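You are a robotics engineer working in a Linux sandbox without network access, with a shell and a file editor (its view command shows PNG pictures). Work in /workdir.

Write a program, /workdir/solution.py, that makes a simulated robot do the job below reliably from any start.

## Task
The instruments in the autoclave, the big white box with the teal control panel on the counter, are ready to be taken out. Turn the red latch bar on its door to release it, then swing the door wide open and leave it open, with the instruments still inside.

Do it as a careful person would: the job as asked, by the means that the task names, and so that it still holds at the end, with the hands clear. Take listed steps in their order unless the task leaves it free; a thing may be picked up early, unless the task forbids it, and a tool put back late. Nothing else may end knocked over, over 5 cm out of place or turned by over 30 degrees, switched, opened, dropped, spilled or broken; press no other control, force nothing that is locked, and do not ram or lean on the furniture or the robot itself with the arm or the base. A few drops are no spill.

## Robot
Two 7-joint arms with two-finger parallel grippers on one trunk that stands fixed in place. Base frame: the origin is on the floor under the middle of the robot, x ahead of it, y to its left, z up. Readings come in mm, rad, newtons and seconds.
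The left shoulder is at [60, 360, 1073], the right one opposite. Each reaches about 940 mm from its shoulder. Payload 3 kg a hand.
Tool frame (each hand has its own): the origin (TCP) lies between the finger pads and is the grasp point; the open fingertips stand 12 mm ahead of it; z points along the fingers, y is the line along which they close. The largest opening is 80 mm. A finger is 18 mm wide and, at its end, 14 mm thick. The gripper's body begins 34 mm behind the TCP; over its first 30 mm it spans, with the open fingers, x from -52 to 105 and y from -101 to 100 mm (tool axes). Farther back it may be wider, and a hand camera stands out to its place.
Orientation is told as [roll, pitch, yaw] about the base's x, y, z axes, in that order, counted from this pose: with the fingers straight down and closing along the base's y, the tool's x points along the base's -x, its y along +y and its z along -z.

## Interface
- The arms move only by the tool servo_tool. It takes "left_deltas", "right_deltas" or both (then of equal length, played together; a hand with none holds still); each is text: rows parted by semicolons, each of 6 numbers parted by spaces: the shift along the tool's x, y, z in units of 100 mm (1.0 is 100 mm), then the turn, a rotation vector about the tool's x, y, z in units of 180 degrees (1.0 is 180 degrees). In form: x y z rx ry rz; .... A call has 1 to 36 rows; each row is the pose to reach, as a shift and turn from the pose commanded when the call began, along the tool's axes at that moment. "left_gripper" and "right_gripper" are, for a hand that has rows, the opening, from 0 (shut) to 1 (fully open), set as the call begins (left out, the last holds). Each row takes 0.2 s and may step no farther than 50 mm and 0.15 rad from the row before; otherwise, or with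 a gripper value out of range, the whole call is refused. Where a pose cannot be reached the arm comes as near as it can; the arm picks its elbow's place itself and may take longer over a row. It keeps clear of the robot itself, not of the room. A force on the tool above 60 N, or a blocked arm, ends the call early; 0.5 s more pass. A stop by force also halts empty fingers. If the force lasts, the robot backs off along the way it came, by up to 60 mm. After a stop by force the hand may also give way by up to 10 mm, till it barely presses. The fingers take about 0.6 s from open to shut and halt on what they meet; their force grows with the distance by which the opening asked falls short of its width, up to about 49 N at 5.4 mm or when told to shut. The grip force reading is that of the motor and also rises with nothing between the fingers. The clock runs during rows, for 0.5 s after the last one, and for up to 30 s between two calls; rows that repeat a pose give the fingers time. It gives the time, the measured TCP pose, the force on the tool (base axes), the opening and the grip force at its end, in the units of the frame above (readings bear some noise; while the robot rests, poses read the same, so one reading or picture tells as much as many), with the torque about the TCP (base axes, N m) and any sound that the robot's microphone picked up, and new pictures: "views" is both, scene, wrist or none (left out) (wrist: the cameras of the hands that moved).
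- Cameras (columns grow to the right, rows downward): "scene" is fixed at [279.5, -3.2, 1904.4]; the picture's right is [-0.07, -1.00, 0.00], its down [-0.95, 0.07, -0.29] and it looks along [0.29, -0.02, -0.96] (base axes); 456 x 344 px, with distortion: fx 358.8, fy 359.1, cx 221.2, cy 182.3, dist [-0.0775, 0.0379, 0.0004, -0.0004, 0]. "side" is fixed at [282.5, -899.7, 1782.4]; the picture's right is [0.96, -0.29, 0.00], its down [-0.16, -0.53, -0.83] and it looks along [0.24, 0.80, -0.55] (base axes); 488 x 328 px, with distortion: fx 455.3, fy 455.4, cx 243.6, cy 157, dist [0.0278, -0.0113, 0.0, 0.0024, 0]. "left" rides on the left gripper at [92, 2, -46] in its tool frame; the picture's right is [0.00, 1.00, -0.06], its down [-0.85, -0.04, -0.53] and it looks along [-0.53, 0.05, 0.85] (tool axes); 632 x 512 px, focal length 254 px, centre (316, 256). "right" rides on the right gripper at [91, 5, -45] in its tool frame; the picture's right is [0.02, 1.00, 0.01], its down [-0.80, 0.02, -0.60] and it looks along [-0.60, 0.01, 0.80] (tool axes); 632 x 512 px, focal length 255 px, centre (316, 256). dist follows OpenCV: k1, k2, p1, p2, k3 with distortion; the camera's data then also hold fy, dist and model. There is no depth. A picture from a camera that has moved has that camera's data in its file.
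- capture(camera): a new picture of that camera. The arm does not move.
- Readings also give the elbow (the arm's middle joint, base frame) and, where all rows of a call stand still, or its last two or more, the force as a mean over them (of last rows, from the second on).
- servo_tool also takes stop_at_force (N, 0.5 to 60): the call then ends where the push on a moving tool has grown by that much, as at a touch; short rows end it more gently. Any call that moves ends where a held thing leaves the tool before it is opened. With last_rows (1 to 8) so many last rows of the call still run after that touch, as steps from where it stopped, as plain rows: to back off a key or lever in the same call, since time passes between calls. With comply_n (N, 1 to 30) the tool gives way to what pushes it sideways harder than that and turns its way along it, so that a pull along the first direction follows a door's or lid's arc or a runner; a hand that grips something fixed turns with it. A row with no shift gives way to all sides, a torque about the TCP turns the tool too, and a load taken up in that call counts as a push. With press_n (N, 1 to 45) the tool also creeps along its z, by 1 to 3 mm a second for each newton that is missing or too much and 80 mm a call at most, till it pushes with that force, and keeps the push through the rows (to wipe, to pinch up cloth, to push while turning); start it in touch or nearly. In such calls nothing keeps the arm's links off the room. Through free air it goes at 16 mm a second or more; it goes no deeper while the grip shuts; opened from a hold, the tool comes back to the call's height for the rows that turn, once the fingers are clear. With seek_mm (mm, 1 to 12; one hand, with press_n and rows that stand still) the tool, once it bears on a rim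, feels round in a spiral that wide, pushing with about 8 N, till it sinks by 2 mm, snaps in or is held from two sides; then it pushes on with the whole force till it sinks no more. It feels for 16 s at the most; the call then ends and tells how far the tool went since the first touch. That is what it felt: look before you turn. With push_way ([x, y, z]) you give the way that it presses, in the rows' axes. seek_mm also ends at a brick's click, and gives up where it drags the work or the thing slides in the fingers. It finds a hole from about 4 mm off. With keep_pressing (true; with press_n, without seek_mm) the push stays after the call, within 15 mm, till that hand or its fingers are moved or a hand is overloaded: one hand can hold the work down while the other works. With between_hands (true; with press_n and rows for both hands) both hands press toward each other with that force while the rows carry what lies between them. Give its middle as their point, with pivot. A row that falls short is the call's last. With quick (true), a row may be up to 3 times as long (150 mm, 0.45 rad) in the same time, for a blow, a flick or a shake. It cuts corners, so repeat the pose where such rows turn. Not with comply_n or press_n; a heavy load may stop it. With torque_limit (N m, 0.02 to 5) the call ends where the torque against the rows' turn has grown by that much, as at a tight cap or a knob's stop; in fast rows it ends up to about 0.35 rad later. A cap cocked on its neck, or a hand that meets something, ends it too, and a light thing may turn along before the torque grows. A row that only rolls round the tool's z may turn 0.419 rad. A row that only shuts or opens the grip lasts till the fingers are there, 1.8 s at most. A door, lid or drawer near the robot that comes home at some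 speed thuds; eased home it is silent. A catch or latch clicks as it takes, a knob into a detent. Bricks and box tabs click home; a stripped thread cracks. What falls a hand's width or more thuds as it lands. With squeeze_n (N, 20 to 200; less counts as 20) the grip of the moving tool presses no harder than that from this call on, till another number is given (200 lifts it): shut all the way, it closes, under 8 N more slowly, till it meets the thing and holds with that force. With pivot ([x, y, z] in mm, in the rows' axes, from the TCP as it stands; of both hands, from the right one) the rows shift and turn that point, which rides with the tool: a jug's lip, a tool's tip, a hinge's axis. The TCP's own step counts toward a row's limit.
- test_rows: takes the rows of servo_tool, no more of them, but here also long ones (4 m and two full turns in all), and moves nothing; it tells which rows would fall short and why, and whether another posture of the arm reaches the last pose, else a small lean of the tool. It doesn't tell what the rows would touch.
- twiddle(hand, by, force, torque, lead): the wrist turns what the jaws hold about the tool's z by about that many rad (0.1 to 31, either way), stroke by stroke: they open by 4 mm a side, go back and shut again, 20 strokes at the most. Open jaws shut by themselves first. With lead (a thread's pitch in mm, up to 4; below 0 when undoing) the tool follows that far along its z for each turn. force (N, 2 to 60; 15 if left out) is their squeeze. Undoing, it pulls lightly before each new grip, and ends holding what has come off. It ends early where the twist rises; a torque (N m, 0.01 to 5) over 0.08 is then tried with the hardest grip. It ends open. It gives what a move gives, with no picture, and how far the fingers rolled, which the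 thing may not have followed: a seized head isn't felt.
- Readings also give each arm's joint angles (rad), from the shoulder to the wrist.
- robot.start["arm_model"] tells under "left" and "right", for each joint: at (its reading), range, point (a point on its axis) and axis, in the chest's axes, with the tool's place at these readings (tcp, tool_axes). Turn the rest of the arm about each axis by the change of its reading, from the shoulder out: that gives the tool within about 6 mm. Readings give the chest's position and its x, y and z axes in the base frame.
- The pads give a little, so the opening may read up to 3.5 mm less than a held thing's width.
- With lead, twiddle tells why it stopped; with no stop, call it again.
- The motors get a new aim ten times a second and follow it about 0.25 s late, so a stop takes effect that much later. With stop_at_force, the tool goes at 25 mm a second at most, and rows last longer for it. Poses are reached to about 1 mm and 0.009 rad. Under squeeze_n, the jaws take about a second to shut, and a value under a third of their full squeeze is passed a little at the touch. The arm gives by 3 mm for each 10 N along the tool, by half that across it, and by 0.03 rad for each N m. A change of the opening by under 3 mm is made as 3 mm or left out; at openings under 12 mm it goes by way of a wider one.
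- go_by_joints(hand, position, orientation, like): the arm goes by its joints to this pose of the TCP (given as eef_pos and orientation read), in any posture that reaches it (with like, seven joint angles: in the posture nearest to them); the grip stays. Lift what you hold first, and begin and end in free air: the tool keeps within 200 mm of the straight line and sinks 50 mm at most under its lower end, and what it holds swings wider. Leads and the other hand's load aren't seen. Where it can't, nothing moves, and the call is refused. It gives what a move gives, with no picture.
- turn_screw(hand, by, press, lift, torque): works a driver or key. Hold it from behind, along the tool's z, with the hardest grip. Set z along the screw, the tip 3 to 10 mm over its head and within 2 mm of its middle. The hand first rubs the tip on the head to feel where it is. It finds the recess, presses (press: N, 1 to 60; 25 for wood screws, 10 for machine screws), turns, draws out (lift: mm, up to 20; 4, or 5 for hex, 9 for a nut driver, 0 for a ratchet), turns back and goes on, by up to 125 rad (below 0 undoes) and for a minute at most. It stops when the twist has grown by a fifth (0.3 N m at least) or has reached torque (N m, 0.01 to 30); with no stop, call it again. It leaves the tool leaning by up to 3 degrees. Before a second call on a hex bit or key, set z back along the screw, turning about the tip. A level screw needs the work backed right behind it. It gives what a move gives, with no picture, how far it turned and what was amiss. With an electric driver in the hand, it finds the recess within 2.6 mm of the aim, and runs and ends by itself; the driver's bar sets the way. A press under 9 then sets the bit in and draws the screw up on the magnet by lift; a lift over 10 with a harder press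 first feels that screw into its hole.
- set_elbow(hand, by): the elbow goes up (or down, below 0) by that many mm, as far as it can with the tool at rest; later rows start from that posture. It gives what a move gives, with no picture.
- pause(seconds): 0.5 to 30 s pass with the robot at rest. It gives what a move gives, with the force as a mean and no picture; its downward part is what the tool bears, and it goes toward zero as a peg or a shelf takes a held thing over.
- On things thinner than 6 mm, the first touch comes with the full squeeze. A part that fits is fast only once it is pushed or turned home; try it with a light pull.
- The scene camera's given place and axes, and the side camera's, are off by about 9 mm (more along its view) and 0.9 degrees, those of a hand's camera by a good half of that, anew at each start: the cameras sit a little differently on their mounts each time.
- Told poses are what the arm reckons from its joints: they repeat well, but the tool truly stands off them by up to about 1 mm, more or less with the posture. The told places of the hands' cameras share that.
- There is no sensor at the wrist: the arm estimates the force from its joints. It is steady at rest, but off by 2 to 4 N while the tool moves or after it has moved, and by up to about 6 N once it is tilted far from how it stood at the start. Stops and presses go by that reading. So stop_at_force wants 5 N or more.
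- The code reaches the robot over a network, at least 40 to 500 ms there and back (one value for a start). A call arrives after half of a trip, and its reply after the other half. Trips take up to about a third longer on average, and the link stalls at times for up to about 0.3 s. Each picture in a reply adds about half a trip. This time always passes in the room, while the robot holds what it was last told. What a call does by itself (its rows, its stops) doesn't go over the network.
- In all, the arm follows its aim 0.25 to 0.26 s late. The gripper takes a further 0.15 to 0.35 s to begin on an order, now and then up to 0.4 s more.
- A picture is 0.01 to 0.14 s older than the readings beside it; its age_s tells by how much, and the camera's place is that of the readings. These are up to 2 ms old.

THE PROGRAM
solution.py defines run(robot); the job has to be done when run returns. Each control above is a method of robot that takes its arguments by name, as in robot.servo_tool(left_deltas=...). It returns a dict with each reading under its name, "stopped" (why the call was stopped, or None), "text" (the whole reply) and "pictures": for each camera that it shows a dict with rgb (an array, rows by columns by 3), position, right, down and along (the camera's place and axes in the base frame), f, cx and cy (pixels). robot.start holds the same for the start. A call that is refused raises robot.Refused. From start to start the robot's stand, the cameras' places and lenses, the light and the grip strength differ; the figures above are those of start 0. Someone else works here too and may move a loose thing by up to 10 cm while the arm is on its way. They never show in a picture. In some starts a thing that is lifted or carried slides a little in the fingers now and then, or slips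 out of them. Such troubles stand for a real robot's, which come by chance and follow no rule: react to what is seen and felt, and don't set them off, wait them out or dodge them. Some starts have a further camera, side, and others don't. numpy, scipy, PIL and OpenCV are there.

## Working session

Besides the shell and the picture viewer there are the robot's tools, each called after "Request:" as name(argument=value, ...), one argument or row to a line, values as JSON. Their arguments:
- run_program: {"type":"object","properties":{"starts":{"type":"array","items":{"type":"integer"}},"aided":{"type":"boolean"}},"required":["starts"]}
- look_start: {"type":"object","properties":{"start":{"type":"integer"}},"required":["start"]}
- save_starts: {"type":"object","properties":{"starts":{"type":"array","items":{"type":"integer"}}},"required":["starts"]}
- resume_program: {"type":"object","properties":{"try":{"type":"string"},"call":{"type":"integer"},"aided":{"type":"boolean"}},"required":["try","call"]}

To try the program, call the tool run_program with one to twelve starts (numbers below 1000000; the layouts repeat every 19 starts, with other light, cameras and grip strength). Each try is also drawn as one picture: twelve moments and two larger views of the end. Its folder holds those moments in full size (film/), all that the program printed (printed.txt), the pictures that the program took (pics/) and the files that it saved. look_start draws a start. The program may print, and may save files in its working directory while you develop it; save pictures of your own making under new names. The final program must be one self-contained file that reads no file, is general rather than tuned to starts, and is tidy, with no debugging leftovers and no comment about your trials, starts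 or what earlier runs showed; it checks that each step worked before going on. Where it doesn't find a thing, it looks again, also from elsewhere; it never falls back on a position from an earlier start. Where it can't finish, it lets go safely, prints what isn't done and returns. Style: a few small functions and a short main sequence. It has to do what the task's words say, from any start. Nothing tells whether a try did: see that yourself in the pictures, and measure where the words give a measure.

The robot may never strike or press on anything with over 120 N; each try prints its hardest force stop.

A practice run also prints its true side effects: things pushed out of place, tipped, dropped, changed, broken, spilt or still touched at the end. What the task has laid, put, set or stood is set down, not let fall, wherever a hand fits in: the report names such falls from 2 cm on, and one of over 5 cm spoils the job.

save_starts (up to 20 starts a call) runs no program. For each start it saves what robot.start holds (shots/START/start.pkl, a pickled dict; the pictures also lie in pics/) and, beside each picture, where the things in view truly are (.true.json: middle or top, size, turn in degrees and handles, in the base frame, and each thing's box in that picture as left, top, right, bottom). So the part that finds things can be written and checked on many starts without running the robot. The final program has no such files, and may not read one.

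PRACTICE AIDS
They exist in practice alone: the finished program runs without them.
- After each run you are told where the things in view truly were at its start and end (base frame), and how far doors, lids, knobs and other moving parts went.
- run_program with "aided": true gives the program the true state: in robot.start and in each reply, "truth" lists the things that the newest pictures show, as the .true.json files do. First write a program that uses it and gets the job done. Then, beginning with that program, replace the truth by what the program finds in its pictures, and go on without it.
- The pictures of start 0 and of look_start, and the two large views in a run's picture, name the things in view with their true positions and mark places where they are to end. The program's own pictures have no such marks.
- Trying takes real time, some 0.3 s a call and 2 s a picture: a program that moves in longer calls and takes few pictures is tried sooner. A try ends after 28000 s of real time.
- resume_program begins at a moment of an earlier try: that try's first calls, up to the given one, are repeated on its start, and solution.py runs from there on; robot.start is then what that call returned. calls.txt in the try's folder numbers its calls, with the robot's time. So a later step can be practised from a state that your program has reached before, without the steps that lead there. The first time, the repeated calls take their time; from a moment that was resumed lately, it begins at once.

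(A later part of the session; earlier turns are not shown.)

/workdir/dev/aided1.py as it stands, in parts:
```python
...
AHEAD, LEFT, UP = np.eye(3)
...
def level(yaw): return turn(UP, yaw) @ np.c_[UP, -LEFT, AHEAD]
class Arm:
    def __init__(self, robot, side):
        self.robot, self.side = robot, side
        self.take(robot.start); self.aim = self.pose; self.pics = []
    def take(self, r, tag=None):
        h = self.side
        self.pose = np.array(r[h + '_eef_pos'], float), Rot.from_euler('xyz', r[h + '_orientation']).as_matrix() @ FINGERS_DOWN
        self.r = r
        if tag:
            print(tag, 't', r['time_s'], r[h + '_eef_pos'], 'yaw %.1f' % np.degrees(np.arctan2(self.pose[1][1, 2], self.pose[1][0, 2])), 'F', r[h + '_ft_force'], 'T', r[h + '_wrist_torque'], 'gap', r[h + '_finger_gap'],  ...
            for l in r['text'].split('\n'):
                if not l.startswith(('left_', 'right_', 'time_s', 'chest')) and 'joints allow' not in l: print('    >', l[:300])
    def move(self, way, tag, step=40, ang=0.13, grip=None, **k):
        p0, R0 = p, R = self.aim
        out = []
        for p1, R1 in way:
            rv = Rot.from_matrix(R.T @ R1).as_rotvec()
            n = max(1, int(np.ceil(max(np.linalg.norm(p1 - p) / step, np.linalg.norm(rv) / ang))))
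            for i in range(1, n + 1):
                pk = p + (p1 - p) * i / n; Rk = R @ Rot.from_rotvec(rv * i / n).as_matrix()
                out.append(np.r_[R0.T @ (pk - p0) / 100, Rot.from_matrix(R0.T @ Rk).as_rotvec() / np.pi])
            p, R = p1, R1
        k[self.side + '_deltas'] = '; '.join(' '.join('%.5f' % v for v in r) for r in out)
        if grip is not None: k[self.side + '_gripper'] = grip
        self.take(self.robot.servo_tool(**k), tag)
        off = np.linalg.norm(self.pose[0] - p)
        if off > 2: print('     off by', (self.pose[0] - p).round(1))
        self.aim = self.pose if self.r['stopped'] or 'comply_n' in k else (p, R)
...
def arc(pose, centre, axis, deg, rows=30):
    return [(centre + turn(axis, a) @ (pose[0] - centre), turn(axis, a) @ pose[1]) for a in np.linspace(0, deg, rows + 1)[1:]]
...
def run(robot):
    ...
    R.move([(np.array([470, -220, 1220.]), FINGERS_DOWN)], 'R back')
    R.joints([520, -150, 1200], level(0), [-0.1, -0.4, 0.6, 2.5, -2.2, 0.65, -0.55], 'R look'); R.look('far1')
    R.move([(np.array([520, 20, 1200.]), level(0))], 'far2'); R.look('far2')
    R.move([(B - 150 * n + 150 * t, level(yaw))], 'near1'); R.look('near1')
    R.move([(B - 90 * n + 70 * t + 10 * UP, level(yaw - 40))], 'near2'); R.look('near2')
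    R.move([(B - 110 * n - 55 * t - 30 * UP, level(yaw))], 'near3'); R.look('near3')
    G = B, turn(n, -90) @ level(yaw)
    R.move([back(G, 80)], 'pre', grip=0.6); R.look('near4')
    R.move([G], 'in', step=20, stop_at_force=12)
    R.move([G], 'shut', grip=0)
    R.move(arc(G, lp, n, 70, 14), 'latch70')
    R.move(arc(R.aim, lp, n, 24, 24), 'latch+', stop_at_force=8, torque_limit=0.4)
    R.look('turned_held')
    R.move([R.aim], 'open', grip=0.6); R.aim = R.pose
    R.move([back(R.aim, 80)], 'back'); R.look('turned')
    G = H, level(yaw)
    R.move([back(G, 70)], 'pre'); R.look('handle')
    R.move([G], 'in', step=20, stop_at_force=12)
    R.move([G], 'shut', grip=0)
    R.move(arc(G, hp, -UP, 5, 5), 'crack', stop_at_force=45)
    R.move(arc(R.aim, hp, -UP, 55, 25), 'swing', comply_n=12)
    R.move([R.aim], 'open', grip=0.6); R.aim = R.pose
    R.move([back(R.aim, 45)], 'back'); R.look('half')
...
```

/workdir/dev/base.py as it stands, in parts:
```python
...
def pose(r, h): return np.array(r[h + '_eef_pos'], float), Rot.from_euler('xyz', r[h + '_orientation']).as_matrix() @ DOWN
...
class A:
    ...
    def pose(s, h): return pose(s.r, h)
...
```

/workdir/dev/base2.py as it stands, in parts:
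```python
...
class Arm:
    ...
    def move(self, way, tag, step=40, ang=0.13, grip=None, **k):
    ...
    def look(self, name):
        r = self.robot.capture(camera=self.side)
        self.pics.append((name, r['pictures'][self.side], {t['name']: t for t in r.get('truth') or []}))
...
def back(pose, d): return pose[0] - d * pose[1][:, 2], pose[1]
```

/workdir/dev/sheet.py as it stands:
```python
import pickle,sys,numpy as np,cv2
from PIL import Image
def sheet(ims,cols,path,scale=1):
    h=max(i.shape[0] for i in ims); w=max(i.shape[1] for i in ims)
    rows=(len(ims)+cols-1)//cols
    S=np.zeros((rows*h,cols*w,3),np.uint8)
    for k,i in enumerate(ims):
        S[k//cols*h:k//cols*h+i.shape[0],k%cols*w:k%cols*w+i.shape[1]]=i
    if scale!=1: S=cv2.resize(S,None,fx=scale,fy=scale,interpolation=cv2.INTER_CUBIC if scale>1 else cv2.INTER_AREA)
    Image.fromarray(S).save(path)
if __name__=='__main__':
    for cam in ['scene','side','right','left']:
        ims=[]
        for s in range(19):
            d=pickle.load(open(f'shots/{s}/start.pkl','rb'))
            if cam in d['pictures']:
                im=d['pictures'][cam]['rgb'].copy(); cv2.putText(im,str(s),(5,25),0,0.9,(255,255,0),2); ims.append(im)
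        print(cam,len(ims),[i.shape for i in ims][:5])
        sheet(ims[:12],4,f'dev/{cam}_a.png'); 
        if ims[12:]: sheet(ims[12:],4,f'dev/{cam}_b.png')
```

Request:
run_program(
  starts=[7],
  aided=true,
)

```text
start 7: the program ran to its end; ended at 73 s after 41 calls; force stops 0; side effects: none; picture: runs/005_start7/film.png
truly, at the start (base frame, mm): autoclave door middle [815.0, 14.0, 1109.0], turned to 0.0 degrees (shut 0.0, open 100.0); autoclave latch middle [781.0, -89.0, 1186.0], turned to -0.0 degrees (shut 0.0, open 80.0); autoclave switch middle [815.0, -255.0, 952.0], turned to -9.0 degrees (shut -9.0, open 9.0); distilled-water jug middle [767.0, 233.0, 964.0], turned 68.0 degrees; autoclave tank middle [898.0, -242.0, 1044.0], turned -88.0 degrees; autoclave start key middle [811.0, -105.0, 951.0], slid to -0.0 (shut 0.0, open 3.0); curette pouch middle [734.0, -389.0, 905.0], turned 175.0 degrees; autoclave programme dial middle [802.0, -28.0, 948.0], turned to -30.0 degrees (shut -30.0, open 30.0)
truly, at the end (base frame, mm): autoclave door middle [815.0, 14.0, 1109.0], turned to 0.0 degrees (shut 0.0, open 100.0); curette pouch middle [734.0, -389.0, 905.0], turned 175.0 degrees; clean instrument tray middle [746.0, 474.0, 912.0], turned 142.0 degrees; autoclave latch middle [781.0, -105.0, 1205.0], turned to 80.0 degrees (shut 0.0, open 80.0)
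truly, parts that move: autoclave door turns from 0 (shut) to 100 (open) degrees: 0 at the start, 0 to 0 on the way, 0 at the end; autoclave latch turns from 0 (shut) to 80 (open) degrees: -0 at the start, -0 to 80 on the way, 80 at the end; autoclave switch turns from -9 (shut) to 9 (open) degrees: -9 at the start, -9 to -9 on the way, -9 at the end; autoclave start key slides from 0 (shut) to 3 (open) mm: -0 at the start, -0 to -0 on the way, -0 at the end; autoclave programme dial turns from -30 (shut) to 30 (open) degrees: -30 at the start, -30 to -30 on the way, -30 at the end; steam vent valve turns from 0 (shut) to 90 (open) degrees: 0 at the start, 0 to 0 on the way, 0 at the end
torque grew by the amount asked; the commanded pose is now the measured one
     off by [-0.1 12.1 -0.7]
open t 35.5 [776.4, -100.1, 1233.2] yaw 1.7 F [-2.1, 5.2, -0.9] T [-0.07, -0.18, -0.3] gap 47.8 q [-0.4, 0.4, 0.9, 1.7, -2.4, 0.6, -1.1] 
back t 36.6 [695.9, -103.1, 1232.8] yaw 1.6 F [-1.6, 4.8, -0.6] T [0.0, -0.19, -0.26] gap 47.8 q [-0.5, 0.0, 0.9, 2.0, -2.4, 0.6, -0.9] 
pre t 38.4 [701.4, -117.5, 1071.8] yaw 1.6 F [-3.0, 4.5, -0.3] T [-0.04, -0.25, -0.13] gap 47.8 q [-0.4, 0.3, 0.9, 2.2, -2.6, 1.0, -0.6] 
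in t 41.9 [771.7, -116.2, 1071.3] yaw 1.5 F [-3.3, 5.5, 0.1] T [-0.07, -0.16, -0.49] gap 47.8 q [-0.4, 0.5, 0.9, 1.9, -2.7, 0.9, -0.7] 
shut t 43.3 [771.7, -117.2, 1071.5] yaw 1.5 F [-2.9, 4.2, -0.1] T [-0.28, -0.13, -0.51] gap 10.3 q [-0.4, 0.5, 0.9, 1.9, -2.7, 0.9, -0.7] 
crack t 45.2 [746.3, -112.7, 1071.6] yaw -3.4 F [-2.1, 3.7, -0.8] T [0.03, -0.23, -0.26] gap 0.0 q [-0.4, 0.5, 0.9, 2.0, -2.6, 1.0, -0.7] stopped in row 5 (right hand): the held thing left the tool; the commanded pose is now the measured one
    > stopped in row 5 (right hand): the held thing left the tool; the commanded pose is now the measured one
swing t 50.8 [534.8, 47.3, 1071.6] yaw -58.6 F [-1.2, 1.1, 0.4] T [0.08, -0.27, 0.25] gap 0.0 q [0.5, 0.8, 0.8, 1.5, -1.7, 2.3, -0.9] 
open t 52.0 [534.7, 47.8, 1071.7] yaw -58.5 F [-1.6, 1.3, 0.1] T [0.11, -0.26, 0.1] gap 48.0 q [0.5, 0.8, 0.8, 1.5, -1.7, 2.3, -0.9] 
back t 53.1 [510.7, 86.6, 1072.2] yaw -58.6 F [-2.2, 0.3, -1.3] T [-0.04, -0.34, 0.37] gap 48.0 q [0.6, 0.9, 0.8, 1.3, -1.7, 2.4, -0.9] 
away t 56.3 [419.7, -349.4, 1151.1] yaw -59.7 F [-4.4, 0.0, 1.2] T [0.13, -0.11, 0.6] gap 48.0 q [-0.0, -0.7, 0.6, 2.8, -1.3, 1.3, -0.9] 
L pre t 59.1 [497.0, 106.1, 1071.9] yaw -58.5 F [0.7, 3.0, 0.0] T [0.29, 0.19, -0.19] gap 48.0 q [-0.1, -0.3, 0.4, 2.7, 2.3, 1.1, 0.5] 
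in t 62.6 [533.5, 46.5, 1071.9] yaw -58.4 F [-0.3, 2.8, 0.2] T [0.43, 0.36, -0.28] gap 48.0 q [-0.0, -0.1, 0.5, 2.5, 2.4, 1.0, 0.4] 
shut t 64.0 [533.5, 46.6, 1071.9] yaw -58.4 F [-0.2, 2.7, 0.2] T [0.43, 0.36, -0.28] gap 0.0 q [-0.0, -0.1, 0.5, 2.5, 2.4, 1.0, 0.4] 
swing t 68.6 [510.9, 224.6, 1072.7] yaw -94.2 F [0.8, 1.1, -0.6] T [0.06, 0.16, -0.13] gap 0.0 q [-0.3, 0.1, 0.1, 2.4, 1.4, 1.7, 0.7] 
open t 70.0 [510.8, 224.3, 1072.4] yaw -94.2 F [0.8, 1.8, -0.2] T [0.31, 0.07, -0.28] gap 48.0 q [-0.3, 0.1, 0.1, 2.4, 1.4, 1.7, 0.7] 
back t 72.4 [431.0, 480.0, 1180.6] yaw -80.2 F [2.5, -0.2, -0.7] T [0.07, 0.29, -0.32] gap 48.0 q [-0.6, -0.1, -0.2, 2.3, 1.1, 2.1, 0.8]
```

```bash
cd /workdir; head -22 runs/005_start7/printed.txt; cut -c1-110 runs/005_start7/calls.txt | sed -n 14,32p; python3 -c "
import sys,glob; sys.path.insert(0,'dev')
from sheet import *
P,T=pickle.load(open('runs/005_start7/mypics.pkl','rb'))
sheet([p['rgb'] for n,p,t in P][:9],3,'dev/v.png',0.9)"
```

```text
L aside t 2.0 [449.3, 449.7, 1220.0] yaw -90.0 F [-0.4, -0.5, 1.1] T [0.44, 0.14, -0.03] gap 79.9 q [-0.0, -0.5, -0.2, 2.2, -0.1, 1.5, -0.2] 
L park t 4.4 [429.4, 480.4, 1179.7] yaw -79.9 F [0.8, 0.6, 0.2] T [0.37, 0.23, -0.29] gap 79.9 q [-0.6, -0.1, -0.3, 2.3, 1.1, 2.1, 0.8] 
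R back t 6.3 [470.1, -219.5, 1220.3] yaw 0.0 F [-0.4, 1.2, 0.2] T [-0.09, -0.24, 0.1] gap 79.9 q [0.2, -0.4, 0.1, 2.1, 0.0, 1.4, 0.3] 
R look t 11.0 [520.1, -150.0, 1199.8] yaw -0.1 F [-1.0, 5.5, 0.9] T [-0.05, -0.13, -0.21] gap 79.9 q [-0.0, -0.6, 0.5, 2.6, -2.3, 0.5, -0.5] 
far2 t 12.7 [519.8, 20.4, 1200.4] yaw -0.3 F [-2.0, 2.9, 0.7] T [-0.11, -0.14, -0.19] gap 79.9 q [-0.0, -0.2, 0.8, 2.3, -1.9, 0.9, -0.8] 
near1 t 14.3 [620.4, 84.4, 1186.6] yaw 1.2 F [-2.4, 5.0, -0.1] T [-0.09, -0.27, -0.43] gap 79.9 q [-0.0, 0.3, 0.9, 1.9, -2.2, 1.1, -1.0] 
near2 t 16.4 [683.0, 6.3, 1196.2] yaw -38.4 F [-2.9, 2.5, 0.6] T [0.11, -0.26, 0.1] gap 79.9 q [0.2, 0.6, 0.8, 1.6, -1.9, 1.7, -1.2] 
near3 t 18.3 [666.7, -118.8, 1155.8] yaw 1.7 F [-2.1, 4.7, 0.4] T [-0.09, -0.15, -0.28] gap 79.9 q [-0.3, 0.0, 0.7, 2.2, -2.5, 0.7, -0.5] 
pre t 21.6 [695.4, -63.5, 1185.8] yaw 1.4 F [-2.1, 5.5, -1.1] T [-0.13, -0.44, -0.39] gap 48.0 q [-0.1, 0.1, 0.7, 2.0, -2.4, 0.8, -2.3] 
in t 25.6 [775.3, -61.5, 1185.6] yaw 1.4 F [-2.6, 3.7, -0.1] T [-0.17, -0.21, -0.14] gap 48.0 q [-0.1, 0.4, 0.7, 1.7, -2.4, 0.7, -2.4] 
shut t 27.3 [775.2, -61.4, 1186.1] yaw 1.5 F [-1.1, 4.1, 0.3] T [-0.08, -0.52, -0.02] gap 16.8 q [-0.1, 0.4, 0.7, 1.7, -2.4, 0.7, -2.4] 
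latch70 t 30.7 [776.1, -91.5, 1230.4] yaw 1.4 F [-2.6, 7.6, -4.3] T [-0.35, -0.23, -0.48] gap 16.8 q [-0.4, 0.4, 0.9, 1.7, -2.4, 0.7, -1.3] 
latch+ t 33.9 [776.4, -100.0, 1233.0] yaw 1.7 F [-2.6, 7.4, -2.3] T [-0.49, 0.03, -0.2] gap 16.8 q [-0.4, 0.4, 0.9, 1.7, -2.4, 0.6, -1.1] stopped in row 14 (right hand): the torque grew by the amount asked; the commanded pose is now the measured one
    > stopped in row 14 (right hand): the torque grew by the amount asked; the commanded pose is now the measured one
     off by [-0.1 12.1 -0.7]
open t 35.5 [776.4, -100.1, 1233.2] yaw 1.7 F [-2.1, 5.2, -0.9] T [-0.07, -0.18, -0.3] gap 47.8 q [-0.4, 0.4, 0.9, 1.7, -2.4, 0.6, -1.1] 
back t 36.6 [695.9, -103.1, 1232.8] yaw 1.6 F [-1.6, 4.8, -0.6] T [0.0, -0.19, -0.26] gap 47.8 q [-0.5, 0.0, 0.9, 2.0, -2.4, 0.6, -0.9] 
pre t 38.4 [701.4, -117.5, 1071.8] yaw 1.6 F [-3.0, 4.5, -0.3] T [-0.04, -0.25, -0.13] gap 47.8 q [-0.4, 0.3, 0.9, 2.2, -2.6, 1.0, -0.6] 
in t 41.9 [771.7, -116.2, 1071.3] yaw 1.5 F [-3.3, 5.5, 0.1] T [-0.07, -0.16, -0.49] gap 47.8 q [-0.4, 0.5, 0.9, 1.9, -2.7, 0.9, -0.7] 
shut t 43.3 [771.7, -117.2, 1071.5] yaw 1.5 F [-2.9, 4.2, -0.1] T [-0.28, -0.13, -0.51] gap 10.3 q [-0.4, 0.5, 0.9, 1.9, -2.7, 0.9, -0.7] 
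crack t 45.2 [746.3, -112.7, 1071.6] yaw -3.4 F [-2.1, 3.7, -0.8] T [0.03, -0.23, -0.26] gap 0.0 q [-0.4, 0.5, 0.9, 2.0, -2.6, 1.0, -0.7] stopped in row 5 (right hand): the held thing left the tool; the commanded pose is now the measured one
    > stopped in row 5 (right hand): the held thing left the tool; the commanded pose is now the measured one
14 21.6 s servo_tool
15 21.8 s capture
16 25.6 s servo_tool
17 27.3 s servo_tool
18 30.7 s servo_tool
19 33.9 s servo_tool
20 34.0 s capture
21 35.5 s servo_tool
22 36.6 s servo_tool
23 36.7 s capture
24 38.4 s servo_tool
25 38.5 s capture
26 41.9 s servo_tool
27 43.3 s servo_tool
28 45.2 s servo_tool
29 50.8 s servo_tool
30 52.0 s servo_tool
31 53.1 s servo_tool
32 53.2 s capture
```

View /workdir/dev/v.png

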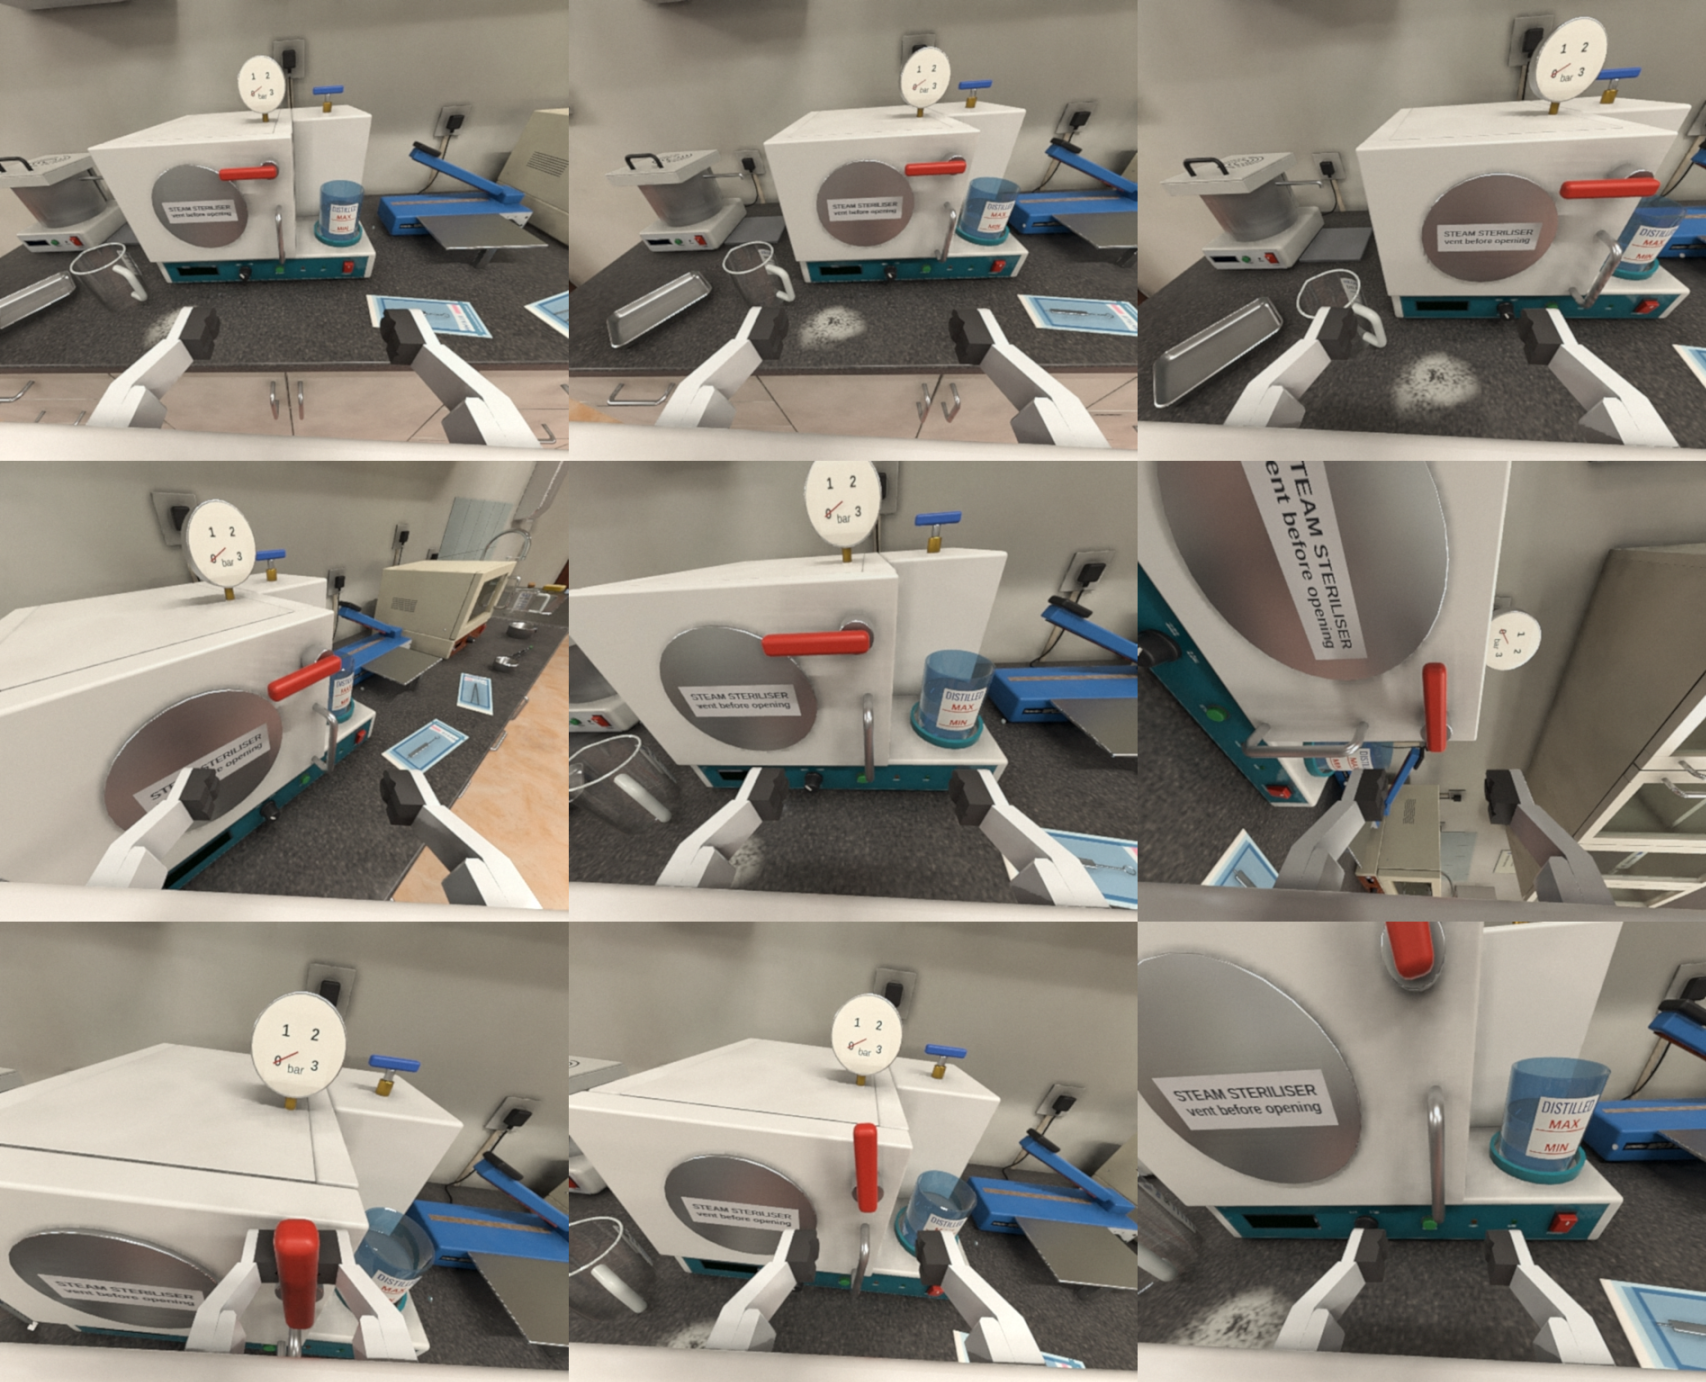

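```bash
cd /workdir; cat dev/base2.py > solution.py; cat >> solution.py <<'E'
def run(robot):
    R = Arm(robot, 'right')
    for i in range(16):
        R.move([back(R.aim, 1.5)], 'pull'); print('    grip', R.r['right_grip_force'])
        if R.r['stopped']: break
E
```

```text
(no output)
```

Request:
resume_program(
  try="005_start7",
  call=27,
  aided=true,
)

```text
start 7: the program ran to its end; ended at 56 s after 15 calls; force stops 0; side effects: the hand isn't clear of clave door; picture: runs/006_start7/film.png
truly, at the start (base frame, mm): autoclave door middle [815.0, 14.0, 1109.0], turned to 0.0 degrees (shut 0.0, open 100.0); autoclave latch middle [781.0, -89.0, 1186.0], turned to -0.0 degrees (shut 0.0, open 80.0); autoclave switch middle [815.0, -255.0, 952.0], turned to -9.0 degrees (shut -9.0, open 9.0); distilled-water jug middle [767.0, 233.0, 964.0], turned 68.0 degrees; autoclave tank middle [898.0, -242.0, 1044.0], turned -88.0 degrees; autoclave start key middle [811.0, -105.0, 951.0], slid to -0.0 (shut 0.0, open 3.0); curette pouch middle [734.0, -389.0, 905.0], turned 175.0 degrees; autoclave programme dial middle [802.0, -28.0, 948.0], turned to -30.0 degrees (shut -30.0, open 30.0)
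truly, at the end (base frame, mm): autoclave door middle [815.0, 14.0, 1109.0], turned to 0.0 degrees (shut 0.0, open 100.0); autoclave start key middle [811.0, -105.0, 951.0], slid to -0.0 (shut 0.0, open 3.0); autoclave latch middle [781.0, -105.0, 1205.0], turned to 80.0 degrees (shut 0.0, open 80.0); autoclave programme dial middle [802.0, -28.0, 948.0], turned to -30.0 degrees (shut -30.0, open 30.0); autoclave switch middle [815.0, -255.0, 952.0], turned to -9.0 degrees (shut -9.0, open 9.0); autoclave tank middle [898.0, -242.0, 1044.0], turned -88.0 degrees; autoclave middle [1008.0, -65.0, 1118.0], turned -88.0 degrees; curette pouch middle [734.0, -389.0, 905.0], turned 175.0 degrees; distilled-water jug middle [767.0, 233.0, 964.0], turned 68.0 degrees; clean instrument tray middle [746.0, 474.0, 912.0], turned 142.0 degrees
truly, parts that move: autoclave door turns from 0 (shut) to 100 (open) degrees: 0 at the start, 0 to 0.1 on the way, 0 at the end; autoclave latch turns from 0 (shut) to 80 (open) degrees: -0 at the start, -0 to 80 on the way, 80 at the end; autoclave switch turns from -9 (shut) to 9 (open) degrees: -9 at the start, -9 to -9 on the way, -9 at the end; autoclave start key slides from 0 (shut) to 3 (open) mm: -0 at the start, -0 to -0 on the way, -0 at the end; autoclave programme dial turns from -30 (shut) to 30 (open) degrees: -30 at the start, -30 to -30 on the way, -30 at the end
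17.1, 1071.3] yaw 1.5 F [8.2, 6.4, -0.2] T [-0.31, -0.03, -0.44] gap 10.3 q [-0.4, 0.5, 0.9, 1.9, -2.7, 0.9, -0.7] 
     off by [ 4.2  0.1 -0. ]
    grip 38.9
pull t 46.5 [771.2, -117.1, 1071.3] yaw 1.5 F [11.2, 7.7, -0.2] T [-0.35, -0.06, -0.5] gap 10.3 q [-0.4, 0.5, 0.9, 1.9, -2.7, 0.9, -0.7] 
     off by [ 5.6  0.2 -0. ]
    grip 38.5
pull t 47.3 [771.1, -117.1, 1071.3] yaw 1.4 F [16.6, 10.1, -0.1] T [-0.33, -0.1, -0.46] gap 10.3 q [-0.4, 0.5, 0.9, 1.9, -2.7, 0.9, -0.7] 
     off by [ 7.   0.2 -0. ]
    grip 39.5
pull t 48.1 [771.1, -117.0, 1071.5] yaw 1.3 F [19.5, 9.8, -0.1] T [-0.31, -0.12, -0.48] gap 10.3 q [-0.4, 0.5, 0.9, 1.9, -2.7, 0.9, -0.7] 
     off by [8.5 0.3 0.2]
    grip 38.6
pull t 48.9 [770.8, -117.0, 1071.5] yaw 1.3 F [22.5, 11.3, -0.2] T [-0.32, -0.11, -0.47] gap 10.3 q [-0.4, 0.5, 0.9, 1.9, -2.7, 0.9, -0.7] 
     off by [9.7 0.4 0.2]
    grip 39.1
pull t 49.7 [767.8, -117.0, 1071.6] yaw 1.5 F [19.1, 10.2, -1.2] T [-0.24, -0.31, -0.3] gap 10.3 q [-0.4, 0.5, 0.9, 1.9, -2.7, 0.9, -0.7] 
     off by [8.2 0.4 0.3]
    grip 39.0
pull t 50.5 [766.7, -116.9, 1071.8] yaw 1.4 F [21.3, 10.0, -1.0] T [-0.09, -0.28, -0.29] gap 10.3 q [-0.4, 0.5, 0.9, 1.9, -2.7, 0.9, -0.7] 
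     off by [8.6 0.6 0.5]
    grip 38.7
pull t 51.3 [765.1, -117.0, 1071.7] yaw 1.5 F [21.6, 9.3, -1.0] T [-0.16, -0.31, -0.19] gap 10.3 q [-0.4, 0.5, 0.9, 1.9, -2.7, 0.9, -0.7] 
     off by [8.5 0.5 0.4]
    grip 38.5
pull t 52.1 [764.2, -117.1, 1072.0] yaw 1.5 F [23.8, 10.7, -1.0] T [-0.13, -0.39, -0.21] gap 10.3 q [-0.4, 0.5, 0.9, 1.9, -2.7, 0.9, -0.7] 
     off by [9.1 0.4 0.7]
    grip 38.9
pull t 52.9 [762.1, -117.4, 1072.2] yaw 1.4 F [21.4, 10.1, -1.4] T [-0.11, -0.44, -0.22] gap 10.3 q [-0.4, 0.5, 0.9, 2.0, -2.7, 0.9, -0.7] 
     off by [8.5 0.2 0.9]
    grip 39.0
pull t 53.6 [761.2, -117.4, 1072.0] yaw 1.5 F [21.3, 9.9, -1.1] T [-0.11, -0.36, -0.19] gap 10.3 q [-0.4, 0.5, 0.9, 2.0, -2.7, 0.9, -0.7] 
     off by [9.1 0.2 0.7]
    grip 38.3
pull t 54.4 [759.6, -117.3, 1072.2] yaw 1.5 F [21.9, 10.2, -0.4] T [-0.07, -0.31, -0.2] gap 10.3 q [-0.4, 0.5, 0.9, 2.0, -2.7, 0.9, -0.7] 
     off by [9.  0.4 0.9]
    grip 38.6
pull t 55.5 [748.4, -117.2, 1071.3] yaw 1.6 F [-2.4, 4.2, -0.3] T [0.04, -0.29, -0.3] gap 0.0 q [-0.4, 0.5, 0.9, 2.0, -2.7, 0.9, -0.7] stopped in row 1 (right hand): the held thing left the tool; the commanded pose is now the measured one
    > stopped in row 1 (right hand): the held thing left the tool; the commanded pose is now the measured one
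    grip 26.6
```

```bash
cd /workdir; cat dev/base2.py > solution.py; cat >> solution.py <<'E'
def run(robot):
    R = Arm(robot, 'right')
    R.move([back(R.aim, -28)], 'touch', step=1, stop_at_force=6)
    R.move([back(R.aim, 3)], 'off'); R.look('a')
    R.move([R.aim], 'shut', grip=0); R.look('b')
    for i in range(14):
        R.move([back(R.aim, 1.5)], 'pull')
        if R.r['stopped'] or R.r['right_ft_force'][0] > 42: break
    R.look('c')
    pickle.dump((R.pics, None), open('mypics.pkl', 'wb'))
E
```

```text
(no output)
```

Request:
resume_program(
  try="005_start7",
  call=26,
  aided=true,
)

```text
start 7: the program ran to its end; ended at 61 s after 20 calls; force stops 0; side effects: the hand isn't clear of clave door; picture: runs/007_start7/film.png
truly, at the start (base frame, mm): autoclave door middle [815.0, 14.0, 1109.0], turned to 0.0 degrees (shut 0.0, open 100.0); autoclave latch middle [781.0, -89.0, 1186.0], turned to -0.0 degrees (shut 0.0, open 80.0); autoclave switch middle [815.0, -255.0, 952.0], turned to -9.0 degrees (shut -9.0, open 9.0); distilled-water jug middle [767.0, 233.0, 964.0], turned 68.0 degrees; autoclave tank middle [898.0, -242.0, 1044.0], turned -88.0 degrees; autoclave start key middle [811.0, -105.0, 951.0], slid to -0.0 (shut 0.0, open 3.0); curette pouch middle [734.0, -389.0, 905.0], turned 175.0 degrees; autoclave programme dial middle [802.0, -28.0, 948.0], turned to -30.0 degrees (shut -30.0, open 30.0)
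truly, at the end (base frame, mm): autoclave door middle [803.0, 13.0, 1109.0], turned to 4.3 degrees (shut 0.0, open 100.0); autoclave start key middle [811.0, -105.0, 951.0], slid to -0.0 (shut 0.0, open 3.0); autoclave latch middle [761.0, -103.0, 1205.0], turned to 80.0 degrees (shut 0.0, open 80.0); autoclave programme dial middle [802.0, -28.0, 948.0], turned to -30.0 degrees (shut -30.0, open 30.0); autoclave tank middle [898.0, -242.0, 1044.0], turned -88.0 degrees; autoclave switch middle [815.0, -255.0, 952.0], turned to -9.0 degrees (shut -9.0, open 9.0); autoclave middle [1008.0, -65.0, 1118.0], turned -88.0 degrees; curette pouch middle [734.0, -389.0, 905.0], turned 175.0 degrees; distilled-water jug middle [767.0, 233.0, 964.0], turned 68.0 degrees; clean instrument tray middle [746.0, 474.0, 912.0], turned 142.0 degrees
truly, parts that move: autoclave door turns from 0 (shut) to 100 (open) degrees: 0 at the start, 0 to 4.3 on the way, 4.3 at the end; autoclave latch turns from 0 (shut) to 80 (open) degrees: -0 at the start, -0 to 80 on the way, 80 at the end; autoclave switch turns from -9 (shut) to 9 (open) degrees: -9 at the start, -9 to -9 on the way, -9 at the end; autoclave start key slides from 0 (shut) to 3 (open) mm: -0 at the start, -0 to -0 on the way, -0 at the end; autoclave programme dial turns from -30 (shut) to 30 (open) degrees: -30 at the start, -30 to -30 on the way, -30 at the end
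lies on the row's line, as far along as the tool got
     off by [-8.7 -0.5  0.2]
off t 47.8 [788.5, -115.7, 1071.7] yaw 1.6 F [-3.1, 4.9, 0.3] T [-0.06, -0.28, -0.26] gap 47.8 q [-0.4, 0.6, 0.8, 1.8, -2.7, 0.9, -0.7] 
shut t 49.3 [787.6, -115.9, 1071.7] yaw 1.6 F [-3.2, 5.2, 0.5] T [-0.01, -0.09, -0.34] gap 0.0 q [-0.4, 0.6, 0.8, 1.8, -2.7, 0.9, -0.7] 
pull t 50.3 [787.0, -116.1, 1071.8] yaw 1.5 F [-2.7, 5.4, -0.5] T [-0.05, -0.37, -0.37] gap 0.0 q [-0.4, 0.6, 0.8, 1.8, -2.7, 0.9, -0.7] 
pull t 51.1 [785.1, -115.9, 1071.7] yaw 1.5 F [-1.8, 4.2, -0.5] T [-0.09, -0.35, -0.24] gap 0.0 q [-0.4, 0.6, 0.8, 1.9, -2.7, 0.9, -0.7] 
pull t 51.9 [783.4, -116.0, 1071.3] yaw 1.6 F [-2.0, 4.7, 0.0] T [-0.03, -0.27, -0.34] gap 0.0 q [-0.4, 0.6, 0.8, 1.9, -2.7, 0.9, -0.7] 
pull t 52.6 [782.4, -116.3, 1071.4] yaw 1.6 F [-1.7, 5.1, 0.3] T [0.03, -0.2, -0.37] gap 0.0 q [-0.4, 0.6, 0.8, 1.9, -2.7, 0.9, -0.7] 
pull t 53.5 [781.9, -115.9, 1071.5] yaw 1.5 F [0.3, 4.7, -1.3] T [0.05, -0.27, -0.27] gap 0.0 q [-0.4, 0.6, 0.8, 1.9, -2.7, 0.9, -0.7] 
pull t 54.3 [781.7, -116.1, 1071.4] yaw 1.4 F [7.0, 6.6, -1.4] T [-0.02, -0.15, -0.35] gap 0.0 q [-0.4, 0.6, 0.8, 1.9, -2.7, 0.9, -0.7] 
     off by [ 2.9  0.2 -0. ]
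pull t 55.1 [781.6, -116.1, 1071.4] yaw 1.5 F [9.5, 8.5, -1.1] T [0.01, -0.04, -0.39] gap 0.0 q [-0.4, 0.6, 0.8, 1.9, -2.7, 0.9, -0.7] 
     off by [ 4.3  0.3 -0. ]
pull t 55.9 [781.5, -116.1, 1071.4] yaw 1.5 F [12.5, 9.5, -1.0] T [0.0, -0.01, -0.39] gap 0.0 q [-0.4, 0.6, 0.8, 1.9, -2.7, 0.9, -0.7] 
     off by [ 5.7  0.3 -0. ]
pull t 56.7 [781.4, -116.1, 1071.4] yaw 1.4 F [15.4, 9.4, -1.1] T [-0.02, 0.03, -0.37] gap 0.0 q [-0.4, 0.6, 0.8, 1.9, -2.7, 0.9, -0.7] 
     off by [ 7.1  0.4 -0. ]
pull t 57.5 [781.1, -116.0, 1071.5] yaw 1.4 F [21.0, 11.9, -1.7] T [-0.02, 0.07, -0.39] gap 0.0 q [-0.4, 0.6, 0.8, 1.9, -2.7, 0.9, -0.7] 
     off by [8.3 0.5 0.1]
pull t 58.3 [781.0, -116.0, 1071.5] yaw 1.4 F [24.0, 13.1, -1.8] T [-0.02, 0.09, -0.41] gap 0.0 q [-0.4, 0.6, 0.8, 1.9, -2.7, 0.9, -0.7] 
     off by [9.7 0.6 0.1]
pull t 59.0 [780.9, -116.0, 1071.5] yaw 1.4 F [26.9, 13.0, -2.0] T [-0.04, 0.12, -0.4] gap 0.0 q [-0.4, 0.6, 0.8, 1.9, -2.7, 0.9, -0.7] 
     off by [11.1  0.6  0.1]
pull t 59.8 [779.1, -116.0, 1071.4] yaw 1.5 F [25.1, 13.1, -3.1] T [-0.12, 0.11, -0.37] gap 0.0 q [-0.4, 0.6, 0.8, 1.9, -2.7, 0.9, -0.7] 
     off by [10.8  0.6 -0. ]
pull t 60.6 [766.7, -116.7, 1071.1] yaw 1.6 F [-2.0, 4.0, 0.6] T [-0.12, -0.22, -0.32] gap 0.0 q [-0.4, 0.5, 0.8, 1.9, -2.7, 0.9, -0.7]
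```

```bash
cd /workdir; head -4 runs/007_start7/printed.txt; python3 -c "
import sys,glob; sys.path.insert(0,'dev')
from sheet import *
P,T=pickle.load(open('runs/007_start7/mypics.pkl','rb'))
sheet([p['rgb'] for n,p,t in P][:9],3,'dev/v.png',1)"
```

```text
touch t 47.0 [790.8, -116.0, 1071.4] yaw 1.6 F [-2.8, 4.8, 0.1] T [-0.11, -0.27, -0.23] gap 47.8 q [-0.4, 0.6, 0.8, 1.8, -2.7, 0.9, -0.7] stopped in row 22 (right hand): the force on the tool changed by as much as was asked; the commanded pose now lies on the row's line, as far along as the tool got
    > stopped in row 22 (right hand): the force on the tool changed by as much as was asked; the commanded pose now lies on the row's line, as far along as the tool got
     off by [-8.7 -0.5  0.2]
off t 47.8 [788.5, -115.7, 1071.7] yaw 1.6 F [-3.1, 4.9, 0.3] T [-0.06, -0.28, -0.26] gap 47.8 q [-0.4, 0.6, 0.8, 1.8, -2.7, 0.9, -0.7] 
```

View /workdir/dev/v.png

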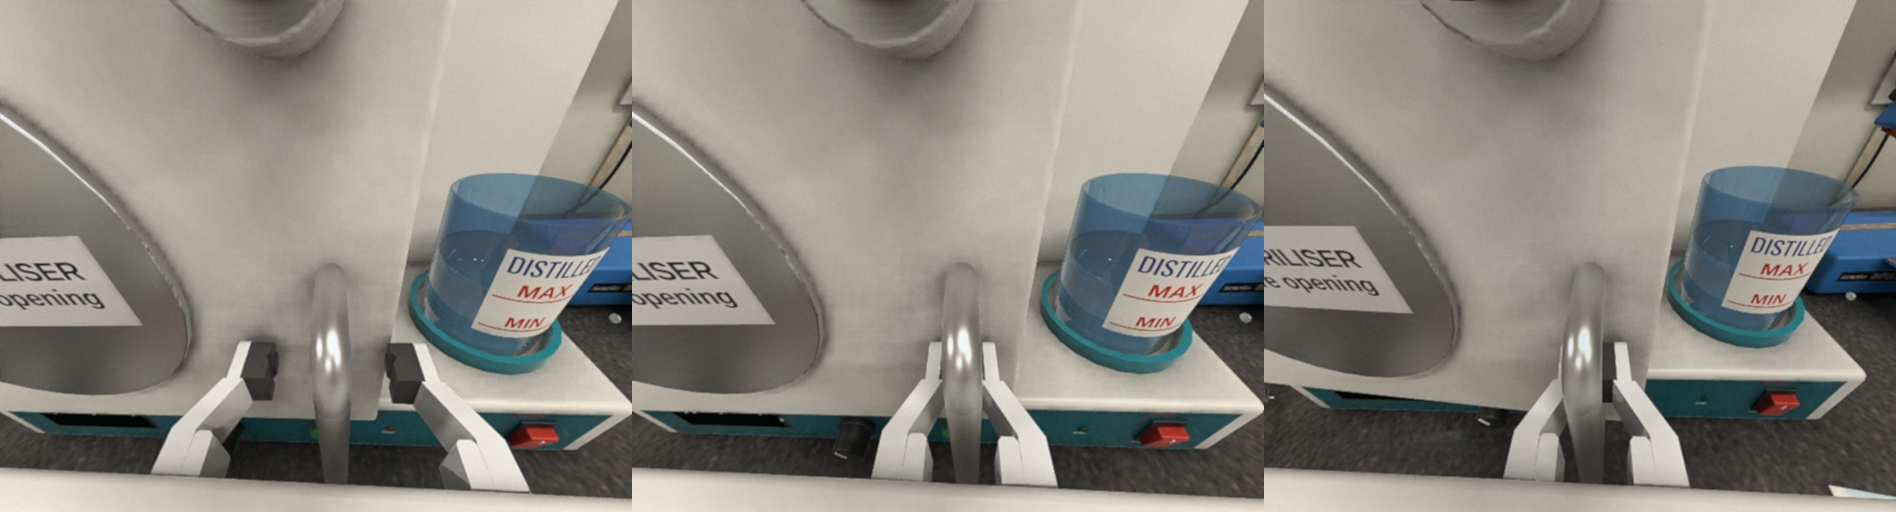

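```bash
cd /workdir; python3 - <<'E'
s=open('dev/aided1.py').read()
old=s[s.index("    R.move([G], 'in', step=20, stop_at_force=12)\n    R.move([G], 'shut', grip=0)\n    R.move(arc(G, hp"):s.index("    R.move([R.aim], 'open', grip=0.6); R.aim = R.pose\n    R.move([back(R.aim, 45)]")]
new='''    R.move([back(G, -8)], 'in', step=20, stop_at_force=12)
    R.move([back(G, -30)], 'touch', step=1, stop_at_force=8)
    print('touch depth', (R.pose[0] - H) @ n + 2)
    R.move([back(R.aim, 3)], 'hook', grip=0)
    K = R.aim; F = []; f0 = np.array(R.r['right_ft_force'])
    for w in arc(K, hp, -UP, 6, 12):
        R.move([w], None); F.append(round((np.array(R.r['right_ft_force']) - f0) @ n))
        if R.r['stopped']: break
    print('seal', F, R.r['right_finger_gap'])
    R.move(arc(K, hp, -UP, 8, 1), 'crack')
    G8 = arc(G, hp, -UP, 7, 1)[0]
    R.move([R.aim], 'open', grip=0.4)
    R.move([G8], 'regrip'); R.move([G8], 'shut', grip=0); R.look('regrip')
    R.move(arc(R.aim, hp, -UP, 53, 25), 'swing', comply_n=12)
'''
s=s.replace(old,new)
s=s.replace("            print(tag, 't'","            log(tag, 't'").replace("not in l: print('    >'","not in l: log('    >'").replace("off > 2: print(","off > 2: log(")
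s=s.replace("class Arm:","def log(*a):\n    with open('log.txt','a') as f: print(*a,file=f)\nclass Arm:")
open('solution.py','w').write(s); open('dev/aided2.py','w').write(s)
E
```

```text
(no output)
```

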